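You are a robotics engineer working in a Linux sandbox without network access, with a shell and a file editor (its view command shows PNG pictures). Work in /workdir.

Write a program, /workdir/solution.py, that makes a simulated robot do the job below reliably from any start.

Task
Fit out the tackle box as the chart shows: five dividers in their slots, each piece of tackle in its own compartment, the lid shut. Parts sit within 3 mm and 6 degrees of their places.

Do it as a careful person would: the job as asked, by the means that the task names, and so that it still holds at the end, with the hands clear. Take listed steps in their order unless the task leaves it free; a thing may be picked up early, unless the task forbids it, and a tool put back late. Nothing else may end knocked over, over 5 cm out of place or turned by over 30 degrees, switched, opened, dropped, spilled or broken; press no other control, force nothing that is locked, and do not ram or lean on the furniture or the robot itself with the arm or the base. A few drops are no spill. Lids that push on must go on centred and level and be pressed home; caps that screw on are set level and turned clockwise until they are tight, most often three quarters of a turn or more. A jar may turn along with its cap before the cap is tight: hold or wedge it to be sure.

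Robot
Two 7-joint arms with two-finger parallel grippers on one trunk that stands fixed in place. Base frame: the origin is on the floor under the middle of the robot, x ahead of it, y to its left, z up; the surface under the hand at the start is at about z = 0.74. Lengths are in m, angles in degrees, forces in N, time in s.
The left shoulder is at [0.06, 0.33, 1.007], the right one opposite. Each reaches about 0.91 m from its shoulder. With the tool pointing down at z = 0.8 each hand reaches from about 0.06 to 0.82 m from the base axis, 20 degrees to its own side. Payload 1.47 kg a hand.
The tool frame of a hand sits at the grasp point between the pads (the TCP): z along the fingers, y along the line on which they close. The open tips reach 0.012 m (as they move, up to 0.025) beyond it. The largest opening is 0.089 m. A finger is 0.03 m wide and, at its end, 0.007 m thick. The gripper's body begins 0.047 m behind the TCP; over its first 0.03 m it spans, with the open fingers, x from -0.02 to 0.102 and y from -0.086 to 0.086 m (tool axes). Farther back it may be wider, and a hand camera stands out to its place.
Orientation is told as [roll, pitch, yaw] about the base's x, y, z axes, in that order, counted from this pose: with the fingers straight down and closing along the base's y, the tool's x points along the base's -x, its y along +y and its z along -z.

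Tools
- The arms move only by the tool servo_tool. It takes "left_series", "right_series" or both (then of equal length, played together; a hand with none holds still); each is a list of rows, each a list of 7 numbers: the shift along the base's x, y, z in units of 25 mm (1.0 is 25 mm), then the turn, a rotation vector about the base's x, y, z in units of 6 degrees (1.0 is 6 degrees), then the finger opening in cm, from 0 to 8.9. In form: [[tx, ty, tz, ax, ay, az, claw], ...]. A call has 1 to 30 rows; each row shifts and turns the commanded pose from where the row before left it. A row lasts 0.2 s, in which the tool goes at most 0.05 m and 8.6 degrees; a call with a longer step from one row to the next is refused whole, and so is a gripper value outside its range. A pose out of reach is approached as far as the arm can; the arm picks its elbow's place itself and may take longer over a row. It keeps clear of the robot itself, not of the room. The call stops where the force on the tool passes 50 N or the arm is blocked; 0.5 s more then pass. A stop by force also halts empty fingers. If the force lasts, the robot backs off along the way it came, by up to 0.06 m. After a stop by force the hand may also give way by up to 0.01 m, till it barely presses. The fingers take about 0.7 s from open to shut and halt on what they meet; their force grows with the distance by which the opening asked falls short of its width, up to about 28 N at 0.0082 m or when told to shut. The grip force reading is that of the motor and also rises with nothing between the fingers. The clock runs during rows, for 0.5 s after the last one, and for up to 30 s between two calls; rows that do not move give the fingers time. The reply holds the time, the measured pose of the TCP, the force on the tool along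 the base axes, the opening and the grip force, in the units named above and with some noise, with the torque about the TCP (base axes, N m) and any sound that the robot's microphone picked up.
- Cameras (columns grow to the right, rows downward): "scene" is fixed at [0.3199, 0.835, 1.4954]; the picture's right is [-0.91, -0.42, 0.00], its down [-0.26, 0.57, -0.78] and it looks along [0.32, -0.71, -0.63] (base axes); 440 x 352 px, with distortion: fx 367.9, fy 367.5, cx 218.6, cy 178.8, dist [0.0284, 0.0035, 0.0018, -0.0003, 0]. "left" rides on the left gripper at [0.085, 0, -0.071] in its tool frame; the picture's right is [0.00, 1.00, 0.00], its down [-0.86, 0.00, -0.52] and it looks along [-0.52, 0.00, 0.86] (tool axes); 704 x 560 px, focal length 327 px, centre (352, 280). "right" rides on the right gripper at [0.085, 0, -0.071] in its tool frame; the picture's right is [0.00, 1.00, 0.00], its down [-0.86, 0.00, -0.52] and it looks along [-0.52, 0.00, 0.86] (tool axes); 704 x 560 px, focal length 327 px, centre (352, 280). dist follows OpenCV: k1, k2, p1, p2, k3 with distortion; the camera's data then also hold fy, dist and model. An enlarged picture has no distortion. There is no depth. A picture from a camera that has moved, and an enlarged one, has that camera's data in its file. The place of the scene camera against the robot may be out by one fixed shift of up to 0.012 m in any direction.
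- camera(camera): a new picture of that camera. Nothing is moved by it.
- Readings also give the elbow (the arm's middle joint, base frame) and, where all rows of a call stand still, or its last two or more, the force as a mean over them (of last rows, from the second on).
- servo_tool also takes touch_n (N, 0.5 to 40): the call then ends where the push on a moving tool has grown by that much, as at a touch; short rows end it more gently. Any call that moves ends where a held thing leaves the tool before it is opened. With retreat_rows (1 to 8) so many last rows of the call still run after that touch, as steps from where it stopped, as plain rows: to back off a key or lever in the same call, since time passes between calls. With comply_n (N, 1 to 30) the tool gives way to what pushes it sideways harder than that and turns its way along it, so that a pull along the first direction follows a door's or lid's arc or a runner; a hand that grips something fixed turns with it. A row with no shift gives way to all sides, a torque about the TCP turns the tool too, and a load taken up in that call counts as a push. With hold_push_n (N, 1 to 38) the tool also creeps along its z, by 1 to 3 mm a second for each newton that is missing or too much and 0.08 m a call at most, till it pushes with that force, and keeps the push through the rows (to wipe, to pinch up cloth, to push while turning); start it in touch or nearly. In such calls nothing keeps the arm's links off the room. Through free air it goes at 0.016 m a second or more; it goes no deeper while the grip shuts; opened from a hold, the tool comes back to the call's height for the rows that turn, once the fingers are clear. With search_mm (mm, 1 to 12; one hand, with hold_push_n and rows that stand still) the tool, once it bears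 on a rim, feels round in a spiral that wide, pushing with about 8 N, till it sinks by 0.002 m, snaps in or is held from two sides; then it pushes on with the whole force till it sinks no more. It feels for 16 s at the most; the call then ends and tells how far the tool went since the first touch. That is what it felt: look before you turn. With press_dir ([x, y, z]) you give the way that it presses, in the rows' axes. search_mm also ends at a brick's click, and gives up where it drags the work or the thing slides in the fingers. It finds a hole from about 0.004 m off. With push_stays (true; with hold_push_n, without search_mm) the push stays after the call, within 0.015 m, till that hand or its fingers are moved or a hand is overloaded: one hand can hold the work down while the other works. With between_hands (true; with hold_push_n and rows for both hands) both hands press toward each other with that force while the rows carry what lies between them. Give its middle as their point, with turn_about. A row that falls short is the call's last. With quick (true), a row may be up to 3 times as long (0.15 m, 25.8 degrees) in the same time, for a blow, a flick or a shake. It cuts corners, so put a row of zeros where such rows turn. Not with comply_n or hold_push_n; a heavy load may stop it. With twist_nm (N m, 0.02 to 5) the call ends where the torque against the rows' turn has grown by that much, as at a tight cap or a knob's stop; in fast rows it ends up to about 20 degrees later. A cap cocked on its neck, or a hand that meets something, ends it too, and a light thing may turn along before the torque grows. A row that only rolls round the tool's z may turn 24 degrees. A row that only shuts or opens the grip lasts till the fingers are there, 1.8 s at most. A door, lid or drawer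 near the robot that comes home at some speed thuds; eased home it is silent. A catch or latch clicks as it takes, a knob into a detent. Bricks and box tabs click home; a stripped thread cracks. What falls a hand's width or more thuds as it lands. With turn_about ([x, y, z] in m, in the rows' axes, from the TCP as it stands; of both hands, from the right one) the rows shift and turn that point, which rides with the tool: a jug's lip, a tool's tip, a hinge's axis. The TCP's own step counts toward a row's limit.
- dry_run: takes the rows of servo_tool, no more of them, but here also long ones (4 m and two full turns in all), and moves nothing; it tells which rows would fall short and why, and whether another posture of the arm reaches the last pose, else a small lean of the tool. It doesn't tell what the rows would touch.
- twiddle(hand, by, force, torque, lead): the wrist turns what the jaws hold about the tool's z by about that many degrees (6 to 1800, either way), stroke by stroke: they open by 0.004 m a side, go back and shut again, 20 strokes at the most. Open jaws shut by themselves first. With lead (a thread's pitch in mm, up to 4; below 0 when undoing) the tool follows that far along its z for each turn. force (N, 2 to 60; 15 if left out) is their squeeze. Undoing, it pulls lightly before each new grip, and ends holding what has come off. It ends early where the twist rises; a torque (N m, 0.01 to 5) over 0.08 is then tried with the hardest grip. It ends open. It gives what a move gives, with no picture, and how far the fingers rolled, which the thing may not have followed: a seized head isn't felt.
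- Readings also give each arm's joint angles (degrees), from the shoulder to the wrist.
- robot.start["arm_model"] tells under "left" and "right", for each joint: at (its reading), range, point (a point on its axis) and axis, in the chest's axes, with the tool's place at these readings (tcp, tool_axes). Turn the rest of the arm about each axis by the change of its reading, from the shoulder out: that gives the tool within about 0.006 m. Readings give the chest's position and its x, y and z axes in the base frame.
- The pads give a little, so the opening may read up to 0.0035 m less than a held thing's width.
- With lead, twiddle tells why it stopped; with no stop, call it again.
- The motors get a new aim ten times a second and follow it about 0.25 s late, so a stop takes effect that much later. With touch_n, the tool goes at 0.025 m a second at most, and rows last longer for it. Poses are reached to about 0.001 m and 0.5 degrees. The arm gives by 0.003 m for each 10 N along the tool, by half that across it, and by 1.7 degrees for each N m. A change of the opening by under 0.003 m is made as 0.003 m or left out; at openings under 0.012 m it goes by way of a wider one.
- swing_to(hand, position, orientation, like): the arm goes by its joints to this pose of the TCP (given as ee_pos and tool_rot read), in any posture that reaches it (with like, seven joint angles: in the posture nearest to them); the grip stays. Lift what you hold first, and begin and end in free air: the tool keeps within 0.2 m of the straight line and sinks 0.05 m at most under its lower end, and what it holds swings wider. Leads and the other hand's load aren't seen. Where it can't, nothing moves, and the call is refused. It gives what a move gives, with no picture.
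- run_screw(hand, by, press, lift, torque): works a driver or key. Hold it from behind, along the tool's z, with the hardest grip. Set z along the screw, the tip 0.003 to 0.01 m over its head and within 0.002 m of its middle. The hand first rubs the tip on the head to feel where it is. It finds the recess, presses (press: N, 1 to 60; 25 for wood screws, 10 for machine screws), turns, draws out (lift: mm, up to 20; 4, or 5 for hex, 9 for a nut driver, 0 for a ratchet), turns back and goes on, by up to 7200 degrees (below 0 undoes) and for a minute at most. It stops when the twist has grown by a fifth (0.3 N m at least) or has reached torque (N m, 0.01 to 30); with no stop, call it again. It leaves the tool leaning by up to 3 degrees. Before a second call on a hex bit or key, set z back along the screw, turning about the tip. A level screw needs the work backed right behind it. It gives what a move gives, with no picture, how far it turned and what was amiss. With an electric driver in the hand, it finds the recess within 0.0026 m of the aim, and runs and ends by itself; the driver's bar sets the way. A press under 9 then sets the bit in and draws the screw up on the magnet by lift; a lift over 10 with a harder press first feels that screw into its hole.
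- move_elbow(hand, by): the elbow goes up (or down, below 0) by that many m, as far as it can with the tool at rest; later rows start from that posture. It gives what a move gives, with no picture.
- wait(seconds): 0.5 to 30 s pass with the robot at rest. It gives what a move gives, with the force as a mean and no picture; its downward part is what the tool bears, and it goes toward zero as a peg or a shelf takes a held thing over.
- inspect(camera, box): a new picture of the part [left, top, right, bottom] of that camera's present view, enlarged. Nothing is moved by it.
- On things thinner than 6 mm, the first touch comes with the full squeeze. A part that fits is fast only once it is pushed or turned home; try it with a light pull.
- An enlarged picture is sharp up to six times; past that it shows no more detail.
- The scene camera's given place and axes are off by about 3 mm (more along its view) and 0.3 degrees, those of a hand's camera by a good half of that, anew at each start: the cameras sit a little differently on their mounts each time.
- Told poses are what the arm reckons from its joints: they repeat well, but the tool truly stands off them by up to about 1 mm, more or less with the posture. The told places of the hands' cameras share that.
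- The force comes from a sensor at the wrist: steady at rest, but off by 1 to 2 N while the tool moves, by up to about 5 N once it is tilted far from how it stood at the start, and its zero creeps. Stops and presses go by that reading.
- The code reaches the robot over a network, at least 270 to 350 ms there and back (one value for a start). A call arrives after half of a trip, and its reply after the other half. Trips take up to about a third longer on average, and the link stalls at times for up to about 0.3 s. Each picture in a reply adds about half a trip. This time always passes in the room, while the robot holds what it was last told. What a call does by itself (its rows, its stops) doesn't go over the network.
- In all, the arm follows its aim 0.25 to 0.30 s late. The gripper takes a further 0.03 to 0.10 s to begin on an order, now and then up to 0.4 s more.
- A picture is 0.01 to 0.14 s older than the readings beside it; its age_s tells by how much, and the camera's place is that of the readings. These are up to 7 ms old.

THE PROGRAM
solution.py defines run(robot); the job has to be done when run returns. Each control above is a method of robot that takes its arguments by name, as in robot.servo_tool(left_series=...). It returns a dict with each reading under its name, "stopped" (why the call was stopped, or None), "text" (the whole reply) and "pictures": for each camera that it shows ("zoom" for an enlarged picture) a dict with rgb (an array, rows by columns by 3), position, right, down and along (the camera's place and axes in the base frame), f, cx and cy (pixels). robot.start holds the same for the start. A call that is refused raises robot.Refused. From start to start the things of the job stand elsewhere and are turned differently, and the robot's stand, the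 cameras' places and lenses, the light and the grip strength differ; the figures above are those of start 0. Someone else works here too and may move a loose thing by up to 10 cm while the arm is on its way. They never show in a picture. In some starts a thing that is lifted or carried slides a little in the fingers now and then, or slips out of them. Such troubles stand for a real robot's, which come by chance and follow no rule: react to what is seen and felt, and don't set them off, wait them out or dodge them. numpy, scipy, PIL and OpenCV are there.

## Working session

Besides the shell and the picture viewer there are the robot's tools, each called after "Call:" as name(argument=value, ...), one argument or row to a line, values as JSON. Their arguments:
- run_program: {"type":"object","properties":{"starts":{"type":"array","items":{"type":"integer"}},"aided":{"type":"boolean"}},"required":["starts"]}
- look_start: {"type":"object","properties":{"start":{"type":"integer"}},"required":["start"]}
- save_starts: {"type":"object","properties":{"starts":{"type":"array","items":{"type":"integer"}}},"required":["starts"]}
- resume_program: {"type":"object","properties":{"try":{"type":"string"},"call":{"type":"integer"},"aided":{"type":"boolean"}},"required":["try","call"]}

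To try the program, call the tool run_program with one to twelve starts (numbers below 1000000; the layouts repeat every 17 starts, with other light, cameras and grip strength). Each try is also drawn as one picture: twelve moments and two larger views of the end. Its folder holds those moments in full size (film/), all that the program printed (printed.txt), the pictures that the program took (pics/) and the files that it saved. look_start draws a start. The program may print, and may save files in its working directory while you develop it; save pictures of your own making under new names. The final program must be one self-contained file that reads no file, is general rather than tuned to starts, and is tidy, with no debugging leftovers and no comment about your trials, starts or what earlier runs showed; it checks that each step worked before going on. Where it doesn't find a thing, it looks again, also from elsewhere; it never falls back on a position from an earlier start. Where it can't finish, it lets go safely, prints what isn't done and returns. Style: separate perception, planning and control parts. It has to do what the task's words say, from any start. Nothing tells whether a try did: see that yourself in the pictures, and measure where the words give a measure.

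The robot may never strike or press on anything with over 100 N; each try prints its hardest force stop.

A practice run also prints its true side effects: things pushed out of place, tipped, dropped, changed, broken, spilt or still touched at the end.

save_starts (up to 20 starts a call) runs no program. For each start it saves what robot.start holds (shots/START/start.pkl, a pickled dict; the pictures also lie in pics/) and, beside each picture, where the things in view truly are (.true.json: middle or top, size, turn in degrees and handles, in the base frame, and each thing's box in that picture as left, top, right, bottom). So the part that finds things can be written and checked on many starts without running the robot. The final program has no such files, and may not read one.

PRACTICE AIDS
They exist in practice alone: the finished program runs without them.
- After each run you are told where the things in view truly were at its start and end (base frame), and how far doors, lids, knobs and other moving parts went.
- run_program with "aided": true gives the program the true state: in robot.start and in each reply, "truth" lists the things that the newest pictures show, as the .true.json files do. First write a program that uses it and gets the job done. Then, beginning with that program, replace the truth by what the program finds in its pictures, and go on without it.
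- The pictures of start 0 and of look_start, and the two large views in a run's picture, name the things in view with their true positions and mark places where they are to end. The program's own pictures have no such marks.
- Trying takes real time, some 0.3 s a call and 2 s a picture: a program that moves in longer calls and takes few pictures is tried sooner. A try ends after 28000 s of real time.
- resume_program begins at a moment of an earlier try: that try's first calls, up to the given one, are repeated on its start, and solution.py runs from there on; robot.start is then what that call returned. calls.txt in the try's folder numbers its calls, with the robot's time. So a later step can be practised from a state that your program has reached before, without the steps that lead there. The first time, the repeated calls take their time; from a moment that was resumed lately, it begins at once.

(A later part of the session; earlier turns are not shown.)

```bash
cd /workdir; cat src/k_scene.py
```

```text
@dataclass
class Scene:
    """What is known of the table at present. It is stale once something is found to have been moved."""
    box: Pose = None
    lid: float = LID_OPEN
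    chart: Chart = None
    board: Pose = None
    rack: Pose = None
    things: list = field(default_factory=list)
    seated: set = field(default_factory=set)
    bare: dict = field(default_factory=dict)
    stale: bool = False

    def move_box(self, box):
        """Takes a new pose of the box; what lies in it goes along."""
        box = box.at_height(RIM_Z)
        for thing in self.things:
            if self.is_over_box(thing.pose.p):
                thing.pose = box @ self.box.inverse() @ thing.pose
        self.box = box

    def move_rack(self, rack):
        """Takes a new pose of the rack; what stands in it goes along."""
        for thing in filter(self.is_racked, self.things):
            thing.pose = rack @ self.rack.inverse() @ thing.pose
        self.rack = rack

    def things_of(self, kind):
        return [thing for thing in self.things if thing.kind is kind]

    def is_over_box(self, point, margin=0.0):
        return (np.abs(self.box.local(point)[:2]) < BOX_HALF + margin).all()

    def is_behind_box(self, point):
        """Whether a point lies under the open lid, or so near it that the lid is in a hand's way."""
        back, aside, _ = self.box.local(point)
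        return BOX_HALF[0] < back < BOX_HALF[0] + LID_LENGTH and abs(aside) < BOX_HALF[1] + 0.04

    def is_on_box_floor(self, thing):
        return (self.is_over_box(thing.pose.p) and thing.pose.apply(thing.kind.points)[:, 2].min() < FLOOR_Z + 0.002
                and flattened(thing.kind, thing.pose).apart(thing.pose)[1] < 5)

    def is_racked(self, thing):
        return thing.kind is DIVIDER and self.rack is not None and any(
            thing.pose.apart(place)[0] < 0.008 and thing.pose.apart(place)[1] < 1 for place in rack_places(self.rack))

    def is_seated(self, thing):
        return thing.kind is DIVIDER and any(thing.pose.apart(divider_seat(self.box, *slot))[0] < 0.012
                                             for slot in self.seated)

    def is_packed(self, kind):
        return any(thing.match > 0 and lies_in(thing, self.box, self.chart.compartments[kind])
                   for thing in self.things_of(kind))

    def levels(self, thing):
        """The heights on which a thing may lie where it is."""
        def over(board, kind, margin):
            points = board.local(thing.pose.apply(thing.kind.rough_skin))
            return (np.abs(points[:, :2]) < kind.half[:2] + margin).all(1)

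        if self.is_over_box(thing.pose.p):
            return (FLOOR_Z,) if thing.pose.p[2] < RIM_Z - 0.008 else (FLOOR_Z, RIM_Z)
        edge = -0.008 if thing.kind is DIVIDER else 0.005
        if self.rack is None or over(self.rack, RACK, edge).any():
            return TABLE_Z, BOARD_Z, BOARD_Z + RAIL_HEIGHT
        if self.board and over(self.board, BOARD, 0.0).all():
            return (BOARD_Z,)
        return (TABLE_Z, BOARD_Z) if self.board is None or over(self.board, BOARD, edge).any() else (TABLE_Z,)

    def spool_rests(self, point):
        """The poses in which the spool can lie with its middle over a point: flat, or leaning on the board's edge."""
        if self.is_over_box(point):
            return [SPOOL.resting(Pose(point), FLOOR_Z)]
        outward = np.ones(3)
        if self.board:
            local = self.board.local(point) * [1, 1, 0]
            outward = self.board.R @ (local - np.clip(local, -BOARD.half, BOARD.half))
        gap = np.linalg.norm(outward)
        leaning = spin(heading(outward)) @ turn([0, np.interp(gap, (0, 0.005, 0.018, 0.022), (38, 33, 19, 17)), 0])
        return [SPOOL.resting(Pose(point, axes), level) for axes, level, can_be in (
            (np.eye(3), BOARD_Z, gap < 0.003), (leaning, TABLE_Z, 0 < gap < 0.025), (np.eye(3), TABLE_Z, gap > 0.019))
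            if can_be]

    def room(self, points):
        """How far round each of the points the table is bare."""
        cells = ((points[:, :2] - WORK_AREA[0]) / PLAN_CELL).T
        return np.max([np.zeros(len(points))]
                      + [ndimage.map_coordinates(plan, cells, order=0) for plan in self.bare.values()], 0)

    def is_bare_before_box(self, way):
        return self.room(self.box.apply(grid([-BOX_HALF[0] - way], np.linspace(-1, 1, 9) * BOX_HALF[1], [0]))).all()

    def boards(self):
        return (board_blocks(self.board) if self.board else []) + (rack_blocks(self.rack) if self.rack else [])

    def screens(self, thing=None):
        """What may hide a thing from a camera."""
        if self.box is None:
            return []
        blocks = wall_blocks(self.box) + lid_blocks(self.box, self.lid) + ([self.chart.block] if self.chart else [])
        blocks += [Block(divider_seat(self.box, *slot), DIVIDER.half) for slot in self.seated]
        if thing is not None:
            blocks += [Block(other.pose, DIVIDER.half) for other in self.things_of(DIVIDER) if other is not thing]
            points = thing.pose.apply(thing.kind.rough_skin)
            blocks += [block for block in nearby(self.boards(), thing.pose.p, 0.04)
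                       if block.corners()[:, 2].max() > min(points[:, 2].max(), BOARD_Z + RAIL_HEIGHT - 0.0005)
                       and is_clear(points, [block], -0.002)]
        return blocks

    def obstacles(self, apart_from=None):
        return ([TABLE] + self.screens() + ([floor_block(self.box), *rib_blocks(self.box)] if self.box else [])
                + self.boards() + [thing for thing in self.things if thing is not apart_from])


def lies_in(thing, box, cell):
    """Whether a thing lies down in a compartment."""
    points = box.local(thing.pose.apply(thing.kind.points)) - cell.middle
    return (np.abs(points[:, :2]) < cell.half + 0.005).all() and points[:, 2].max() < -0.001


def faces_right(thing, box, cell):
    """Whether a thing is turned roughly as the chart shows it."""
    if thing.kind.form == "long":
        return abs(wrap(thing.pose.yaw - box.yaw - 90 * cell.head)) < 45
    return thing.kind is SPOOL or thing.pose.R[2, 2] > 0.7


def neat_pose(thing, box, cell):
    """The thing's pose, slid to the middle of a compartment and turned along its lane."""
    pose = thing.pose.shifted((box.apply(cell.middle) - thing.pose.apply([*thing.kind.centre, 0])) * [1, 1, 0])
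    return pose.turned(UP * wrap(box.yaw + 90 - pose.yaw, 180)) if thing.kind.form == "long" else pose


def sits_right(thing, box, cell):
    """Whether a thing lies within the task's tolerance of its place."""
    shift, angle = neat_pose(thing, box, cell).apart(thing.pose)
    return faces_right(thing, box, cell) and shift < PLACE_SHIFT and angle < PLACE_ANGLE


# ---- Ways and viewpoints ---------------------------------------------------------------------------------------------

def plan_route(reach, start, yaw, goal, gap, obstacles, load):
    """Poses to pass through to a goal, with the hand and its load clear of the obstacles; None if there are none."""
    def room(pose):
        free = hand_clearance(pose, gap, obstacles, 0.02)
        return free if load is None else clearance(load.points(pose), obstacles, free)

    def routes():
        yield [goal]
        for height, drawn_in in product((0.8, 0.85, 0.9, 0.98), (0.02, 0.1, 0.2)):
            height = max(height, min(start.p[2], goal.p[2]))
            yield [*(reach.within(pose.at_height(max(pose.p[2], height)), drawn_in) for pose in (start, goal)), goal]

    def wanted(pose):
        """As much room as at the tighter end; away from the ends, a few millimetres in any case."""
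        widening = [free + 0.15 * np.linalg.norm(pose.p - end.p) for free, end in zip(ends, (start, goal))]
        return max(min(ends), min(0.009, *widening)) - 0.003

    ends, best = (room(start), room(goal)), (0.0, None)
    if ends[1] < 0:
        return None
    for route in routes():
        least, enough = np.inf, True
        for pose in reach.sweep(start, yaw, route, 0.02, 12.0):
            free = min(room(pose), 0.02 + reach.spare(pose))
            least, enough = min(least, free), enough and free >= wanted(pose)
            if least < best[0] and not enough:
                break
        if enough:
            return route
        if least > best[0]:
            best = (least, route)
    return best[1]


def way_out(tool, gap, obstacles):
    """The nearest pose straight back from a hand's work at which it has room to open and to turn."""
    least = min(hand_clearance(tool, gap, obstacles), 0.005) - 0.002
    poses = (tool.shifted(-back * most_downward(tool.R[:, 1])) for back in np.arange(0, 0.085, 0.01))
    return max(takewhile(lambda pose: hand_clearance(pose, gap, obstacles) > least, poses),
               key=lambda pose: hand_clearance(pose, WIDE_OPEN, obstacles, 0.012))


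def camera_pose(position, target, above=8.0):
    """The tool pose that has its camera at a position, looking over a target so that the fingers don't hide it."""
    sight = np.asarray(target) - position
    pitch = angle_between(CAMERA.R[:, 2], UP) - angle_between(sight, -UP) - above
    return Pose(np.array(position, float), tool_pose(position, heading(sight), pitch).R) @ Pose(-CAMERA.p)


def close_view(reach, point, yaw, obstacles):
    """The cost and the tool pose of the best view of a point from near by, with a yaw near the given one; or None."""
    options = []
    for offset, pitch, roll in product((-15, 0, 15), (0, -15, 15, -30), (0, -15, 15)):
        tool = tool_pose(point, yaw + offset, pitch, roll) @ Pose(np.array([0, 0, -0.1]))
        options.append((reach.strain(tool) + lean_cost(tool.R[2, 2]) + abs(offset) / 10, tool))
    for cost, tool in sorted(options, key=lambda option: option[0]):
        camera = (tool @ CAMERA).p
        if (cost < np.inf and hand_clearance(tool, WIDE_OPEN, obstacles) > 0.02
                and all(block.entry(camera, point - camera) > 0.8 for block in obstacles if isinstance(block, Block))):
            return cost, tool
    return None


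def watch_posts(box, sign, bearings):
    """Tool poses at one side of the box, from which the camera sees what is held over it."""
    return [camera_pose(box.apply(spin(-sign * bearing) @ [-0.35, 0, 0.15]), box.p) for bearing in bearings]


# ---- Taking hold and letting go --------------------------------------------------------------------------------------

@dataclass(frozen=True, eq=False)
class Load:
    """A thing between the fingers: its pose in the tool frame and the opening that it leaves them."""
    kind: Kind
    pose: Pose
    width: float

    @property
    def opening(self):
        """An opening that just frees it."""
        return self.width + (0.008 if self.kind is DIVIDER else 0.0022)

    def slid(self, pose, width):
        """The load at another pose between the fingers, which keep it in their middle and square to them."""
        squared = pose.turned(swing(pose.R @ self.pose.R[1], [0, 1, 0]))
        return Load(self.kind, squared.shifted([0, self.pose.p[1] - pose.p[1], 0]), width)

    def points(self, tool):
        return (tool @ self.pose).apply(self.kind.rough_skin)


@dataclass(frozen=True, eq=False)
class Grasp:
    """A tool pose round a thing, the load that it makes, and the opening to come with."""
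    tool: Pose
    load: Load
    opening: float

    @property
    def way_in(self):
        return most_downward(self.tool.R[:, 1])


@dataclass(frozen=True, eq=False)
class Rest:
    """A pose in which a thing may be left, from which heights it may be let go, and how far along x it may be off."""
    pose: Pose
    cost: float
    drops: tuple
    leeway: float = 0.0


@dataclass(frozen=True, eq=False)
class Release:
    """Where to let go of a thing for a rest; it is then above that rest by the drop and beside it by the shift."""
    rest: Rest
    tool: Pose
    drop: float
    shift: np.ndarray


COST_LIMIT = 52.0
BOX_REACH = 0.672  # From a shoulder to the middle of a box whose back lane and lid the hand can still get at.
GENTLE_DROP, SNUG_DROP = 0.012, 0.0095
TURNING_HOLDS = (Hold(0.0055), Hold(0.0055, 0.009, 0, 1), Hold(0.0055, -0.009, 0, 1))
PLAYS = ((0.0045, 9), (0.007, 5), (0.012, 2), (0.018, 0))  # By how much open fingers clear a thing, and its cost.
PAD = grid(np.linspace(-PAD_HALF, PAD_HALF, 61), [0.0], np.linspace(-0.012, 0, 13))


def most_downward(closing):
    return unit(closing * closing[2] - UP)


def closing_lines(thing):
    """The directions along which the fingers may close on a thing, each with the pose to go by and the holds."""
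    kind, pose = thing.kind, thing.pose
    if kind.form == "plate":
        by_edges = tuple(Hold(0.0013, place, 0, 2) for place in (-0.01, 0.01, 0.0))
        lines = [(pose.R[:, 1], kind.holds)] if abs(pose.R[2, 1]) < 0.8 else []
        lines += [(line, by_edges) for line in pose.R.T[::2] if abs(line[2]) < 0.55 and abs(pose.R[2, 1]) > 0.3]
        return [(sign * line, pose, holds) for line, holds in lines for sign in (-1, 1)]
    axis = pose.R[:, 0 if kind.form == "long" else 2]
    upright = abs(axis[2]) > 0.7
    level = unit(cross(axis, [0, 1, 0] if upright else UP))
    lines = [turn(axis * angle) @ level for angle in range(0, 360, 15 if upright else 10)]
    if kind.form == "long":
        return [(line, pose, kind.holds) for line in lines if abs(line[2]) < 0.55]
    stands = axis[2] > 0.7 or (upright and kind is SPOOL)

    def rolled(line):
        return Pose(pose.p, np.column_stack([cross(line, axis), line, axis]))

    by_ends = [(sign * axis, rolled(level), (Hold(0.004, 0, 0, 3),)) for sign in (-1, 1) if abs(axis[2]) < 0.4]
    return by_ends + [(line, rolled(line), kind.holds if stands else TURNING_HOLDS)
                      for line in lines if abs(line[2]) < 0.55]


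def lengthwise(kind, pose, line):
    """The axis along which the places of a thing's holds count: a round thing's own, else the most level one."""
    axes = pose.R.T[2:] if kind.form == "round" else pose.R.T
    return min(axes, key=lambda axis: abs(axis[2]) + 5 * abs(axis @ line))


def tips_at(kind, pose, axes, hold):
    """The tool's axes at the middle between the finger tips, placed for a hold on a thing."""
    line, pad = axes[:, 1], PAD @ axes.T
    along, down = lengthwise(kind, pose, line), most_downward(line)
    if hold.side:
        corner = PAD_HALF * axes[:, 0] * -np.sign(hold.side * along @ axes[:, 0])
        return Pose(pose.p + hold.place * along - corner + hold.bite / (axes[:, 2] @ down) * axes[:, 2], axes)
    depth, level = pad @ down, cross(line, down)
    chord = (pad @ level)[depth > depth.max() - 0.003]
    middle = (chord.max() + chord.min()) / 2
    return Pose(pose.p + hold.place * along - middle * level + (hold.bite - depth.max()) * down, axes)


def covers(kind, pose, tips, hold):
    """Whether the pads lie well over the place of a hold; beside it, they would squeeze a rounded thing out."""
    line = tips.R[:, 1]
    place = pose.p + hold.place * lengthwise(kind, pose, line) - max(0.004 - hold.bite, 0) * most_downward(line)
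    aside, _, ahead = tips.local(place)
    return abs(aside) < PAD_HALF - 0.001 and ahead < -0.0015


def grasp_at(kind, pose, tips, hold, obstacles):
    """The cost of the best grasp with the finger tips about as given, and that grasp; None where there's no room."""
    skin, down = tips.local(pose.apply(kind.skin)), most_downward(tips.R[:, 1])
    between = skin[(np.abs(skin[:, 0]) <= PAD_HALF) & (skin[:, 2] <= 0), 1]
    if len(between) < 4:
        return None
    width, thin = np.ptp(between), kind is DIVIDER and hold not in kind.holds
    asides = (0,) if hold.side or thin else (0, -0.004, 0.004, -0.008, 0.008)
    shorts = (0, 0.0015, 0.003)[:2 if hold.side else 3] if hold.bite > 0.005 and kind is not SINKER else (0,)
    near, margin = nearby(obstacles, tips.p, 0.07), 0.0001 if thin else 0.0012

    def has_room(tool, play):
        return all(is_clear(finger_points(tool.shifted(-back * down), width + 1.15 * play), near,
                            margin / 2 if 0 < play < 0.005 else margin) for back in (0, 0.015))

    options = []
    for aside, short in product(asides, shorts):
        cost, shifted = abs(aside) * 300 + short * 1500, tips.shifted(aside * tips.R[:, 0] - short * down)
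        tool = shifted.shifted(-tip_reach(width) * tips.R[:, 2])
        firm = hold.side or kind is DIVIDER or covers(kind, pose, shifted, hold)
        if firm and all(cost < option[0] for option in options) and has_room(tool, 0.0):
            plays = takewhile(lambda way: has_room(tool, way[0]), PLAYS)
            options += [(cost + extra, play, tool) for play, extra in plays]
    if not options:
        return None
    cost, play, tool = min(options, key=lambda option: option[0])
    room = min(clearance(body_points(tool.shifted(-back * down), gap), obstacles, 0.015)
               for back, gap in ((0, width + play), (0.065, max(width + play, 0.05))))
    grasp = Grasp(tool, Load(kind, tool.inverse() @ pose, width), width + play)
    return (cost + 300 * (0.015 - room), grasp) if room > 0.005 else None


def release_at(reach, load, rest, obstacles, give=0.0):
    """The cost of letting go as near to a rest as the hand has room for, and that release; None where it has none.

    The fingers' margin is less by the give.
    """
    lowest = rest.pose @ load.pose.inverse()
    if reach.strain(lowest.raised(0.04)) == np.inf:
        return None
    near, options = nearby(obstacles, lowest.p, 0.06), []
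    margins = ((load.width, 0.0004),) if load.kind in SNUG else ((load.width, 0.001), (load.opening, 0.0005))

    def fits(tool):
        return (all(is_clear(finger_points(tool.raised(up), gap), near, margin - give)
                    for up, (gap, margin) in product((0, 0.008, 0.016), margins))
                and is_clear(body_points(tool, load.opening), obstacles, 0.004))

    for slide in (0, 0.0015, -0.0015, 0.003, -0.003, 0.0038, 0.005, -0.005, 0.007):
        shift, cost = slide * unit(rest.pose.R[:, 0] * [1, 1, 0] + 1e-9), (slide / 0.002) ** 2
        if abs(slide) > rest.leeway or any(cost >= option[0] for option in options):
            continue
        if fits(lowest.shifted(shift).raised(rest.drops[1])):
            drop = next(drop for drop in (*np.arange(*rest.drops, 0.0015), rest.drops[1])
                        if fits(lowest.shifted(shift).raised(drop)))
            options.append((cost + (drop / 0.004) ** 2, Release(rest, lowest.shifted(shift).raised(drop), drop, shift)))
    if not options:
        return None
    cost, release = min(options, key=lambda option: option[0])
    room = clearance(body_points(release.tool, load.opening), obstacles, 0.01)
    cost += reach.strain(release.tool.raised(0.03)) + 300 * (0.01 - room)
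    return (cost, release) if cost < np.inf else None


def in_order(options, work_out, patience=25):
    """Yields (cost, result), cheap ones first; work_out gives an option's further cost and its result, or None."""
    ready = []
    for number, (cost, *option) in enumerate(sorted(options, key=lambda option: option[0])):
        while ready and (ready[0][0] <= cost or len(ready) >= patience):
            yield heapq.heappop(ready)[::2]
        worked = work_out(*option) if cost < COST_LIMIT else None
        if worked:
            heapq.heappush(ready, (cost + worked[0], number, worked[1]))
    yield from (entry[::2] for entry in sorted(ready))


def plan_releases(reach, load, rests, obstacles):
    """The ways, best first, to leave a load in one of the rests; those that are a tight fit come last."""
    options = [(rest.cost + lean_cost(rest.pose.R[2] @ load.pose.R[2]), rest) for rest in rests]
    for give in (0.0, 0.0005):
        yield from in_order(options, partial(release_at, reach, load, obstacles=obstacles, give=give))


def approaches(reach, thing):
    """The ways to come at a thing: each one's cost, the thing's pose to go by, the finger tips' pose and the hold."""
    pitches = (0, -8, 8, -16, 16, -24, 24, -34, 34, -45, 45, -52, 52)
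    for (line, pose, holds), pitch in product(closing_lines(thing), pitches):
        along = turn(line * pitch) @ most_downward(line)
        for hold in holds:
            tips = tips_at(thing.kind, pose, np.column_stack([cross(line, along), line, along]), hold)
            cost = reach.strain(tips.shifted(0.03 * UP - 0.025 * along)) + lean_cost(along[2]) + 18 * line[2] ** 2
            if cost < COST_LIMIT:
                yield cost + hold.cost, pose, tips, hold


def plan_grasps(reach, thing, obstacles):
    """The easy grasps of a thing by each of its holds, best first, wherever it is to go."""
    ways = sorted(approaches(reach, thing), key=lambda way: way[0])
    options = [way for hold in {way[3] for way in ways} for way in islice((one for one in ways if one[3] == hold), 8)]
    return in_order(options, lambda *approach: grasp_at(thing.kind, *approach, obstacles))


def plan_transfers(reach, thing, rests, obstacles):
    """The pairs of a grasp and a release, best first, that bring a thing to one of the rests."""
    near, options = nearby(obstacles, thing.pose.p, 0.3), []
    ups, rest_costs = np.reshape([rest.pose.R[2] for rest in rests], (-1, 3)), [rest.cost for rest in rests]
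    for cost, pose, tips, hold in approaches(reach, thing):
        costs = cost + lean_cost(ups @ pose.R.T @ tips.R[:, 2]) + rest_costs
        options += [(costs[index], (pose, tips, hold), rests[index]) for index in np.flatnonzero(costs < COST_LIMIT)]

    @lru_cache(maxsize=None)
    def grasp_for(approach):
        return grasp_at(thing.kind, *approach, near)

    def work_out(approach, rest):
        grasp = grasp_for(approach)
        release = grasp and release_at(reach, grasp[1].load, rest, obstacles)
        return release and (grasp[0] + release[0], (grasp[1], release[1]))

    return in_order(options, work_out)


def compartment_rests(box, cell, kind, rough=False):
    """The ways to lie in a compartment as the chart shows it; if rough, any way up and let go from the rim's height."""
    if kind.form == "long":
        turns = [(0.15 * abs(roll) + (pitch / 4) ** 2,
                  spin(90 * cell.head) @ turn([0, kind.pitch + pitch, 0]) @ turn([roll, 0, 0]))
                 for roll, pitch in product((0, -7, 7, -18, 18) if rough else (0, -7, 7), (0, -7, 7))]
    else:
        sides = (0, 180) if kind is SPOOL else range(0, 360, 90) if rough else (0,)
        leans = [(0, 0)] if kind is SPOOL else [(0, 0), (7, 0), (-7, 0), (0, 7), (0, -7)]  # It only fits in level.
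        turns = [(3 * (roll != pitch), spin(yaw) @ turn([roll, pitch, 0]) @ turn([0, side, 0]))
                 for yaw, side, (roll, pitch) in product(range(0, 360, 90), sides, leans)]
    leeway = cell.half[1] - kind.half[0] - 0.0015 if kind.form == "long" else 0.0
    drops = (SNUG_DROP if kind in SNUG else 0.0, 0.034 if rough else GENTLE_DROP)
    return [Rest(kind.resting(box @ Pose(cell.middle, axes), FLOOR_Z + 0.0005), cost, drops, leeway)
            for cost, axes in turns]


def slot_rests(box, lane, slot):
    return [Rest(divider_seat(box, lane, slot) @ Pose(R=turn([over, 0, 0]) @ spin(yaw)), 0.0, (0.0, GENTLE_DROP))
            for over, yaw in product((0, 180), (0, 180))]


def table_turns(scene, kind, start, righting):
    """The costs and the orientations, in the box's axes, of the ways in which a thing may be set on the table.

    One move turns a thing over by a quarter at most. When righting, it has to end upright or more so than it starts;
    a squat thing that is left on the edge of its base drops onto that base.
    """
    if kind.form == "long":
        head = 90 * scene.chart.compartments[kind].head
        return [(abs(yaw) / 20 + (pitch / 6) ** 2 + abs(roll) / 6,
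                 spin(head + yaw) @ turn([0, kind.pitch + pitch, 0]) @ turn([roll, 0, 0]))
                for yaw, pitch, roll in product((0, -45, 45, -90, 90, 180), (0, -12, 12), (0, -12, 12))]
    sides = [*range(0, 360, 90), *((-28, -14, 14, 28) if righting and kind in (TUB, SINKER) else ())]
    tilts = [turn([0, side, 0]) @ spin(90 * (kind is DIVIDER)) for side in sides]
    upright = abs if kind in (SPOOL, DIVIDER) else float
    return [(abs(wrap(yaw, 180)) / (45 if abs(tilt[2, 2]) < 0.5 else 180)
             + min(2, 4 * np.sqrt(1 - upright(tilt[2, 2]))) * (1 if abs(tilt[2, 2]) < 0.5 else 3), spin(yaw) @ tilt)
            for tilt, yaw in product(tilts, range(0, 360, 30))
            if not righting or upright(tilt[2, 2]) > min(upright(start.R[2, 2]) + 0.5, 0.85)]


def table_rests(scene, kind, start, apart_from=None, righting=False):
    """Rests on bare parts of the table, preferably in front of the box, where both hands can get at a thing."""
    obstacles, ideal = scene.obstacles(apart_from)[1:], scene.box.apply([-BOX_HALF[0] - 0.045, 0, -BOX_HEIGHT])
    spots = np.pad(grid(*(np.arange(low, high, 0.01) for low, high in WORK_AREA.T)), ((0, 0), (0, 1)))
    spots = spots[scene.room(spots) > 0.03] + TABLE_Z * UP
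    costs = (np.linalg.norm(spots - ideal, axis=1) + 0.4 * np.linalg.norm(spots - start.p, axis=1)
             - 2 * np.minimum(scene.room(spots), 0.055))
    chosen = []
    for spot in spots[np.argsort(costs)]:
        if (len(chosen) < 4 and all(np.linalg.norm(spot - other) > 0.07 for other in chosen)
                and is_clear(spot + UP * np.array([[0.005], [0.06], [0.12]]), obstacles, 0.04)):
            chosen.append(spot)
    rests = [Rest(kind.resting(Pose(spot, scene.box.R @ axes), TABLE_Z), cost + 1.5 * number,
                  (0.0, 0.0 if kind is DIVIDER and abs(axes[2, 1]) < 0.5 else 0.006))
             for (number, spot), (cost, axes) in product(enumerate(chosen), table_turns(scene, kind, start, righting))]
    return [rest for rest in rests for points in [rest.pose.apply(kind.rough_skin)]
            if scene.room(points).min() > 0.015 and is_clear(points, obstacles, 0.02)]
```

```bash
cd /workdir; cat src/l_moves.py src/p_handle.py
```

```text
def is_alike(tool, other):
    shift, angle = tool.apart(other)
    return shift < 0.012 and angle < 12


def hover_pose(tool, load, height):
    """The tool pose raised until both its fingers and its load are that high over the rim."""
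    lowest = min(load.points(tool)[:, 2].min(), finger_points(tool, load.width)[:, 2].min())
    return tool.raised(max(RIM_Z + height - lowest, 0.002))


def straight_entry(release, load):
    """Tool poses that lower a piece of tackle. Once the fingers are inside, they give up the margin at their side."""
    length = np.linalg.norm(release.shift)
    back = release.shift * min(length, 0.0012) / max(length, 1e-6)
    return [hover_pose(release.tool, load, 0.004), release.tool.raised(0.004), release.tool.shifted(-back)]


def tilted_entry(seated, load, box):
    """Tool poses that lead a divider into its slot.

    It fits its lane too closely to go straight in. One corner dips in first, well clear of the front wall, and is
    brought up against that wall; then the divider is turned upright and goes down.
    """
    divider, back, hinge = seated @ load.pose, box.R[:, 0], box.R[:, 1]
    corner = divider.p - DIVIDER.half[0] * back - DIVIDER.half[2] * UP

    def pose(inward, height, tilt):
        return seated.turned_about(corner, -tilt * hinge).shifted(inward * back + (box.p[2] + height - corner[2]) * UP)

    stages = [pose(0.0018, 0.005, 8), pose(0.0018, -0.003, 8), pose(-0.0009, -0.0035, 8), pose(-0.0012, -0.004, 0),
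              pose(-0.0005, -0.009, 0)]
    return [stage for stage in stages for _ in range(2)] + [seated.shifted(-0.0005 * back)]


def slide_between(start, end, count=5):
    """Poses that lead from one pose to another by a straight shift and a steady turn."""
    angle = turn_vector(end.R @ start.R.T)
    return [start.turned(angle * part).shifted((end.p - start.p) * part) for part in np.linspace(0, 1, count)]


def crest_of(thing):
    """The middle of a thing's top."""
    points = thing.pose.apply(thing.kind.points)
    top = points[:, 2].max()
    return np.array([*points[points[:, 2] > top - 0.001, :2].mean(0), top])


def open_places(reach, thing, scene):
    """Costs and poses near by to which a thing can be drawn; those in which it can be gripped are the cheap ones.

    A long thing rolls when it is drawn sideways, so it is rather turned or drawn nearly along its length.
    """
    kind, pose, box = thing.kind, thing.pose, scene.box
    near, is_long = nearby(scene.obstacles(thing), pose.p, 0.3), kind.form == "long"
    ways = (20, -20, 160, -160, 0, 180, 90, -90) if is_long else range(0, 360, 45)
    goals = [(150 * length + 8 * (is_long and abs(way) == 90), pose.shifted(length * spin(pose.yaw + way)[:, 0]))
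             for way, length in product(ways, (0.012, 0.025, 0.04))]
    if scene.is_over_box(pose.p):
        aligned = pose.turned(UP * wrap(box.yaw + 90 - pose.yaw, 180)) if is_long else pose
        inward = -wrap(box.local(pose.p)[0], LANE_PITCH)
        goals += [(150 * abs(along), aligned.shifted(box.R @ [inward, along, 0]))
                  for along in (0, -0.005, 0.005, -0.012, 0.012)]
    else:
        goals = [goal for goal in goals if scene.room(np.array([2 * goal[1].p - pose.p]))[0] > 0.01]
        goals += [(abs(angle) / 15, pose.turned_about(crest_of(thing), UP * angle))
                  for angle in (-18, 18, -35, 35) if is_long]
    heights = pose.apply(kind.rough_skin)[:, 2]
    upper = kind.rough_skin[heights > heights.min() + 0.002]
    margin = min(clearance(pose.apply(upper), near), 0) - 0.001
    good = 0
    for cost, goal in sorted(goals, key=lambda goal: goal[0]):
        if good < 6 and (goal.apart(pose)[0] > 0.003 or goal.apart(pose)[1] > 5) and all(
                is_clear(step.apply(upper), near, margin) for step in slide_between(pose, goal)):
            ease = next(plan_grasps(reach, Sighting(kind, goal), near), None)
            good += ease is not None
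            yield min(cost + ease[0], 24) if ease else 32 - cost, goal


def plan_drags(reach, thing, goals, obstacles):
    """The ways, best first, to draw a thing to one of the goals with the shut fingers pressed on its top.

    Each is the goal and the tool's poses on the way.
    """
    crest, near, presses = crest_of(thing), nearby(obstacles, thing.pose.p, 0.3), []
    is_long = thing.kind.form == "long"
    for yaw, pitch, roll in product(range(0, 360, 45), (0, -15, 15, -30, 30), (0, -15, 15)):
        tool = tool_pose(crest, yaw + is_long * thing.pose.yaw, pitch, roll)
        tips = finger_points(tool, 0.0)
        tool = tool.shifted(crest - tips[tips[:, 2] < tips[:, 2].min() + 0.0005].mean(0))
        askew = 2 * abs(np.sin(np.radians(yaw))) + 20 * is_long * abs(tool.R[:, 2] @ thing.pose.R[:, 1])
        cost = reach.strain(tool.raised(0.02)) + 2 * lean_cost(tool.R[2, 2]) + askew
        presses += [(cost + 300 * abs(aside), tool.shifted(aside * tool.R[:, 0]))
                    for aside in ((0,) if pitch else (0, -0.005, 0.005, -0.01, 0.01))]

    def work_out(tool, goal):
        way = [step @ thing.pose.inverse() @ tool for step in slide_between(thing.pose, goal)]
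        fits = all(is_clear(finger_points(pose, 0.0), near, 0.0005) and is_clear(body_points(pose, 0.0), near, 0.006)
                   for pose in [*way, tool.raised(0.012), tool.raised(0.03)])
        return (0.0, (goal, way)) if fits and hand_clearance(tool.raised(0.06), 0.05, near) > 0.004 else None

    options = [(press[0] + cost, press[1], goal) for press, (cost, goal) in product(presses, goals)]
    return (result for _, result in in_order(options, work_out))


def plan_box_draw(reach, box, least):
    """Tool poses for shut fingers that hook behind the box's front wall and draw it near, by the least way or more.

    There are none if it is near enough and no way is asked for.
    """
    excess = np.linalg.norm((box.p - reach.shoulder)[:2]) - BOX_REACH
    way = max(least, min(excess + 0.025, 0.07) if excess > 0 else 0.0)
    hook = tool_pose(box.apply([lane_x(0), 0, tip_reach(0.0) - 0.009]), box.yaw - 90 * reach.sign)
    return [hook, hook.shifted(-(0.016 + way) * box.R[:, 0])] if way else []


def fork_pose(box, angle, lean, side_lean, yaw, gap, offset):
    """The tool pose with the lid's tab between the fingers, offset from their middle toward the far finger.

    The fingers close across the hinge. They lean forward, toward the box, and sideways about their closing line. The
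    more squarely they point at the lid, the farther they have to reach past the tab to get behind it.
    """
    axes = box.R @ turn([0, -lean, 0]) @ turn([side_lean, 0, 0]) @ spin(yaw) @ FINGERS_DOWN
    far, forward = box.R @ turn([0, -lean, 0]) @ [1, 0, 0], box.R @ turn([0, -lean, 0]) @ -UP
    tips = np.array([[side * 0.015, 0, tip_reach(gap)] for side in (-1, 1)]) @ axes.T
    leading = tips[np.argmax(tips @ forward)] * min(abs(side_lean) / 20, 0.6) + tips.mean(0) * max(
        1 - abs(side_lean) / 20, 0.4)
    depth = np.interp(angle, (15, 60), (0.009, 0.013)) + np.interp(angle + lean, (130, 145, 155), (0, 0.005, 0.012))
    depth -= ((tips - leading) @ forward).max()
    tab = lid_frame(box, angle).apply([-TAB_END, 0, 0.0015])
    return Pose(tab + depth * forward - offset * far - leading, axes)


def plan_lid_ways(reach, box, angle):
    """Costs and lists of (tool pose, opening) that lead the lid from an angle to shut.

    The far finger draws the lid past the upright; from there on it rests on the near finger.
    """
    angles = [angle, *np.arange(angle, 12, -2.5), *np.arange(12, -2.5, -1.5)]
    for first, last, side, yaw in product((10, 20, 30), (55, 42), (0, 15, 30), (-90, 90)):
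        way = []
        for number, now in enumerate(angles):
            lean = np.interp(now, (10, 80, 110), (last, max(first - 10, 15), first))
            gap = np.interp(now, (88, 118), (0.018, 0.085 if first > 15 else 0.06))
            offset = np.interp(now, (66, 76), (-1, 1)) * (gap / 2 - 0.003) - (0.01 if number == 0 else 0)
            way.append((fork_pose(box, now, lean, -side * reach.sign, yaw, gap, offset), gap))
        if hand_clearance(*way[0], lid_blocks(box, angle)) > 0.003:
            strain = max(reach.strain(pose) for pose, _ in way[::5])
            if strain < np.inf:
                yield strain + (first / 10) ** 2 + side / 6 + (55 - last) / 6, way

class Handler:
    """Picks things up, puts them down and works the lid."""

    def __init__(self, scout):
        self.scout, self.mover, self.rig, self.scene = scout, scout.mover, scout.rig, scout.scene
        self.failed = []

    def choose(self, thing, rests, bearings=()):
        """The best hand, grasp and release for bringing a thing to one of the rests, or None.

        Grasps like one that has failed are left out. With bearings, the other hand is sent to watch the box.
        """
        refused = {hand: [] for hand in self.rig.hands}

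        def plans(hand):
            unseen = all(view.side != hand.side for view in thing.views)
            transfers = plan_transfers(hand.reach, thing, rests, self.scene.obstacles(thing))
            for cost, (grasp, release) in islice(transfers, 150):
                if len(refused[hand]) > 7:
                    return
                yield cost + 4 * unseen, hand, grasp, release

        for _, hand, grasp, release in heapq.merge(*map(plans, self.rig.hands), key=lambda plan: plan[0]):
            if any(is_alike(grasp.tool, tool) for tool in self.failed + refused[hand]):
                continue
            self.mover.unwind(hand)
            self.mover.stand_by(hand, grasp.tool, bearings)
            if hand.can_reach(hand.reach.within(grasp.tool.raised(0.1)), grasp.tool, grasp.tool.raised(0.06),
                              release.tool.raised(0.05), release.tool):
                return hand, grasp, release
            refused[hand].append(grasp.tool)
        return None

    def pick(self, hand, thing, grasp):
        """Takes a thing and lifts it."""
        name, width = thing.kind.name, grasp.load.width
        self.mover.travel(hand, grasp.tool.shifted(-0.065 * grasp.way_in), max(grasp.opening, 0.05))
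        planned = thing.pose
        if not self.scout.confirm(hand, thing):
            self.failed.append(grasp.tool)
            raise Setback(f"the {name} has moved")
        tool = thing.pose @ planned.inverse() @ grasp.tool
        hand.grip(grasp.opening)
        stopped = hand.move(tool.shifted(-0.03 * grasp.way_in), touch_n=12) or hand.move(tool, step=0.005, touch_n=6)
        blocked = stopped and hand.pose.apart(tool)[0] > 0.003
        if not blocked:
            hand.grip(0.0)
        if blocked or not hand.holds(width):
            hand.grip(grasp.opening)
            hand.move(tool.shifted(-0.06 * grasp.way_in), step=0.02)
            thing.views = ()
            self.failed.append(grasp.tool)
            raise Setback(f"the fingers {'were blocked at' if blocked else 'missed'} the {name}")
        hand.load = grasp.load.slid(hand.pose.inverse() @ tool @ grasp.load.pose, hand.gap)
        self.scene.things.remove(thing)
        hand.move(hand.pose.shifted(-0.015 * grasp.way_in), hand.pose.shifted(-0.055 * grasp.way_in), step=0.012)
        hand.check_load()

    def best_release(self, hand, rests, like=None):
        """The best release of the load into one of the rests; with like, the tool is turned about as in that one."""
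        load = hand.load
        rests = [rest for rest in rests if like is None or (rest.pose @ load.pose.inverse()).apart(like.tool)[1] < 45]
        for _, release in plan_releases(hand.reach, load, rests, self.scene.obstacles()):
            return release
        raise Setback(f"the {load.kind.name} can't be put down as it sits in the fingers")

    def bring_to_box(self, hand, release, bearings):
        """Carries the load to over the front lane, and has the other hand check that the box is still there."""
        hover, box = hover_pose(release.tool, hand.load, 0.024), self.scene.box
        depth = box.local(hover.p)[0] - lane_x(0)
        if (depth > 0.03 and not self.scene.is_over_box(hand.pose.p)) or not self.mover.is_posted(hand.other, bearings):
            self.mover.travel(hand, hover.shifted(-depth * box.R[:, 0]))
            self.mover.post(hand.other, bearings)
            self.scout.check_box(hand.other)

    def line_up(self, hand, rests_in, release):
        """Holds the load over its place in the box until measuring both no longer changes the release."""
        release = self.best_release(hand, rests_in(self.scene.box), release)
        for _ in range(4):
            hover = hover_pose(release.tool, hand.load, 0.014)
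            self.mover.travel(hand, hover)
            measured = self.scout.in_hand(hand)
            hand.check_load()
            release = self.best_release(hand, rests_in(self.scene.box), release)
            shift, angle = hover_pose(release.tool, hand.load, 0.014).apart(hover)
            if shift < 0.005 and angle < 4 and (measured or hand.load.kind is not DIVIDER):
                return release
        raise Setback(f"the {hand.load.kind.name} couldn't be lined up with its place")

    def put_in_box(self, hand, rests_in, release):
        """Lowers the load into its place in the box and lets go; where it catches, tries a little to either side."""
        for aside in (0, 0, 0.001, -0.001):
            release, load = self.line_up(hand, rests_in, release), hand.load
            way = (tilted_entry(release.tool, load, self.scene.box) if load.kind is DIVIDER
                   else straight_entry(release, load))
            hand.move(*(pose.shifted(aside * self.scene.box.R[:, 0]) for pose in way), step=0.005, touch_n=6)
            hand.check_load()
            short = hand.pose.p[2] - release.tool.p[2]
            if short < 0.003 or (load.kind is not DIVIDER and release.drop + short < GENTLE_DROP):
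                self.let_go(hand, load.opening, release.drop + short)
                return
            hand.move(hand.pose.at_height(hover_pose(release.tool, load, 0.014).p[2]), step=0.01)
        raise Setback(f"the {hand.load.kind.name} didn't go in")

    def put_on_table(self, hand, rests):
        release = self.best_release(hand, rests)
        self.mover.travel(hand, release.tool.raised(0.025))
        hand.move(release.tool.raised(-0.001 * (release.drop == 0)), step=0.005, touch_n=4)
        hand.check_load()
        self.let_go(hand, hand.load.width + 0.012, release.drop)

    def put_down_here(self, hand):
        """Lowers the load straight down until it touches, and lets go."""
        tool = hand.pose
        hand.move(tool.raised(TABLE_Z - hand.load.points(tool)[:, 2].min()), step=0.005, touch_n=4)
        self.let_go(hand, hand.load.opening, 0.0)

    def let_go(self, hand, opening, drop):
        """Opens the fingers until they pinch nothing and lifts them clear; the load should fall by the drop."""
        kind = hand.load.kind
        self.scene.things.append(Sighting(kind, (hand.pose @ hand.load.pose).raised(-drop)))
        hand.load = None
        snug = kind in SNUG and drop > 0.008
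        hand.grip(max(opening, 0.0248) if snug else opening)
        for _ in range(3):
            if snug:  # Once it has dropped, the fingers have room to come away from the walls.
                hand.grip(0.0212)
            if not hand.is_pinching():
                break
            hand.grip(hand.gap + 0.004)
            hand.move(hand.pose.raised(0.003))
        hand.move(hand.pose.raised(0.01), hand.pose.raised(0.055), step=0.012)

    def drag(self, hand, thing, goals):
        """Presses the shut fingers on a thing and draws it to one of the goals; tells whether there was a way."""
        for goal, way in islice(plan_drags(hand.reach, thing, goals, self.scene.obstacles(thing)), 30):
            if any(is_alike(way[0], tool) for tool in self.failed):
                continue
            self.failed.append(way[0])
            self.mover.make_room(hand, way[0])
            if hand.can_reach(hand.reach.within(way[0].raised(0.1)), way[0], way[-1]):
                break
        else:
            return False
        self.mover.travel(hand, way[0].raised(0.06), 0.05)
        thing.views = ()
        if not sight_in_place([hand.look()], thing, self.scene.screens(thing)):
            raise Setback(f"the {thing.kind.name} has moved")
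        hand.grip(0.0)
        touched = hand.move(way[0].raised(0.03), touch_n=12) or hand.move(way[0].raised(-0.006), step=0.005, touch_n=4)
        height = hand.pose.p[2] - way[0].p[2]
        below_rim = RIM_Z - 0.004 - crest_of(thing)[2] if self.scene.is_over_box(thing.pose.p) else 0.0
        if touched and height < max(0.007, below_rim):
            hand.move(*(pose.raised(height) for pose in way[1:]), step=0.003, hold_push_n=4)
            thing.pose = goal
        thing.match = 0.0
        hand.move(hand.pose.raised(0.01), hand.pose.raised(0.055), step=0.012)
        return True

    def draw_box_near(self, least=0.0):
        """Draws the box toward the robot if it stands too far off, and by the least way in any case."""
        box = self.scene.box
        hand = min(self.rig.hands, key=lambda hand: np.linalg.norm(box.p - hand.reach.shoulder))
        way = plan_box_draw(hand.reach, box, least)
        if not way:
            return
        self.mover.travel(hand, way[0].raised(0.08), WIDE_OPEN)
        seen = self.scout.check_box(hand)[1]
        if seen is not None and seen.apart(box)[0] < 0.008:
            hand.grip(0.0)
            if not (hand.move(way[0].raised(0.02), touch_n=12) or hand.move(way[0], step=0.005, touch_n=4)):
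                hand.move(way[1], step=0.005, touch_n=15)
                self.scene.move_box(box.shifted(hand.pose.p - way[0].p + 0.016 * box.R[:, 0]))
            hand.move(hand.pose.shifted(0.004 * box.R[:, 0]), hand.pose.raised(0.08), step=0.012)
            hand.grip(WIDE_OPEN)
            self.scout.check_box(hand)
        raise Setback("the box had to be drawn nearer")

    def shut_lid(self):
        """Takes the lid's tab between the open fingers, leads it over and eases it down."""
        scene = self.scene
        options = [(cost, hand, way) for hand in self.rig.hands
                   for cost, way in plan_lid_ways(hand.reach, scene.box, scene.lid)]
        for _, hand, way in sorted(options, key=lambda option: option[0])[:24]:
            entry = way[0][0] @ Pose(np.array([0, 0, -0.05]))
            if not any(is_alike(entry, tool) for tool in self.failed) and hand.can_reach(
                    hand.reach.within(entry.raised(0.03)), *(pose for pose, _ in way[::4]), way[-1][0]):
                break
        else:
            self.failed.clear()
            raise Setback("the lid is out of reach")
        self.failed.append(entry)
        self.mover.travel(hand, entry, way[0][1])
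        if not hand.can_reach(*(pose for pose, _ in way[::4]), way[-1][0]):
            self.mover.park(hand, afresh=True)
            self.mover.travel(hand, entry, way[0][1])
        before = scene.box
        self.scout.watch(hand)
        if scene.box.apart(before)[0] > 0.008:
            raise Setback("the box has moved")
        poses, gaps = [scene.box @ before.inverse() @ pose for pose, _ in way], [gap for _, gap in way]
        stopped = hand.move(poses[0], step=0.006, touch_n=4) or hand.play(poses[1:], gaps[1:], touch_n=10)
        if stopped:
            hand.grip(hand.gap + 0.01)
        hand.move(hand.pose @ Pose(np.array([0, 0, -0.05])), step=0.01)
```

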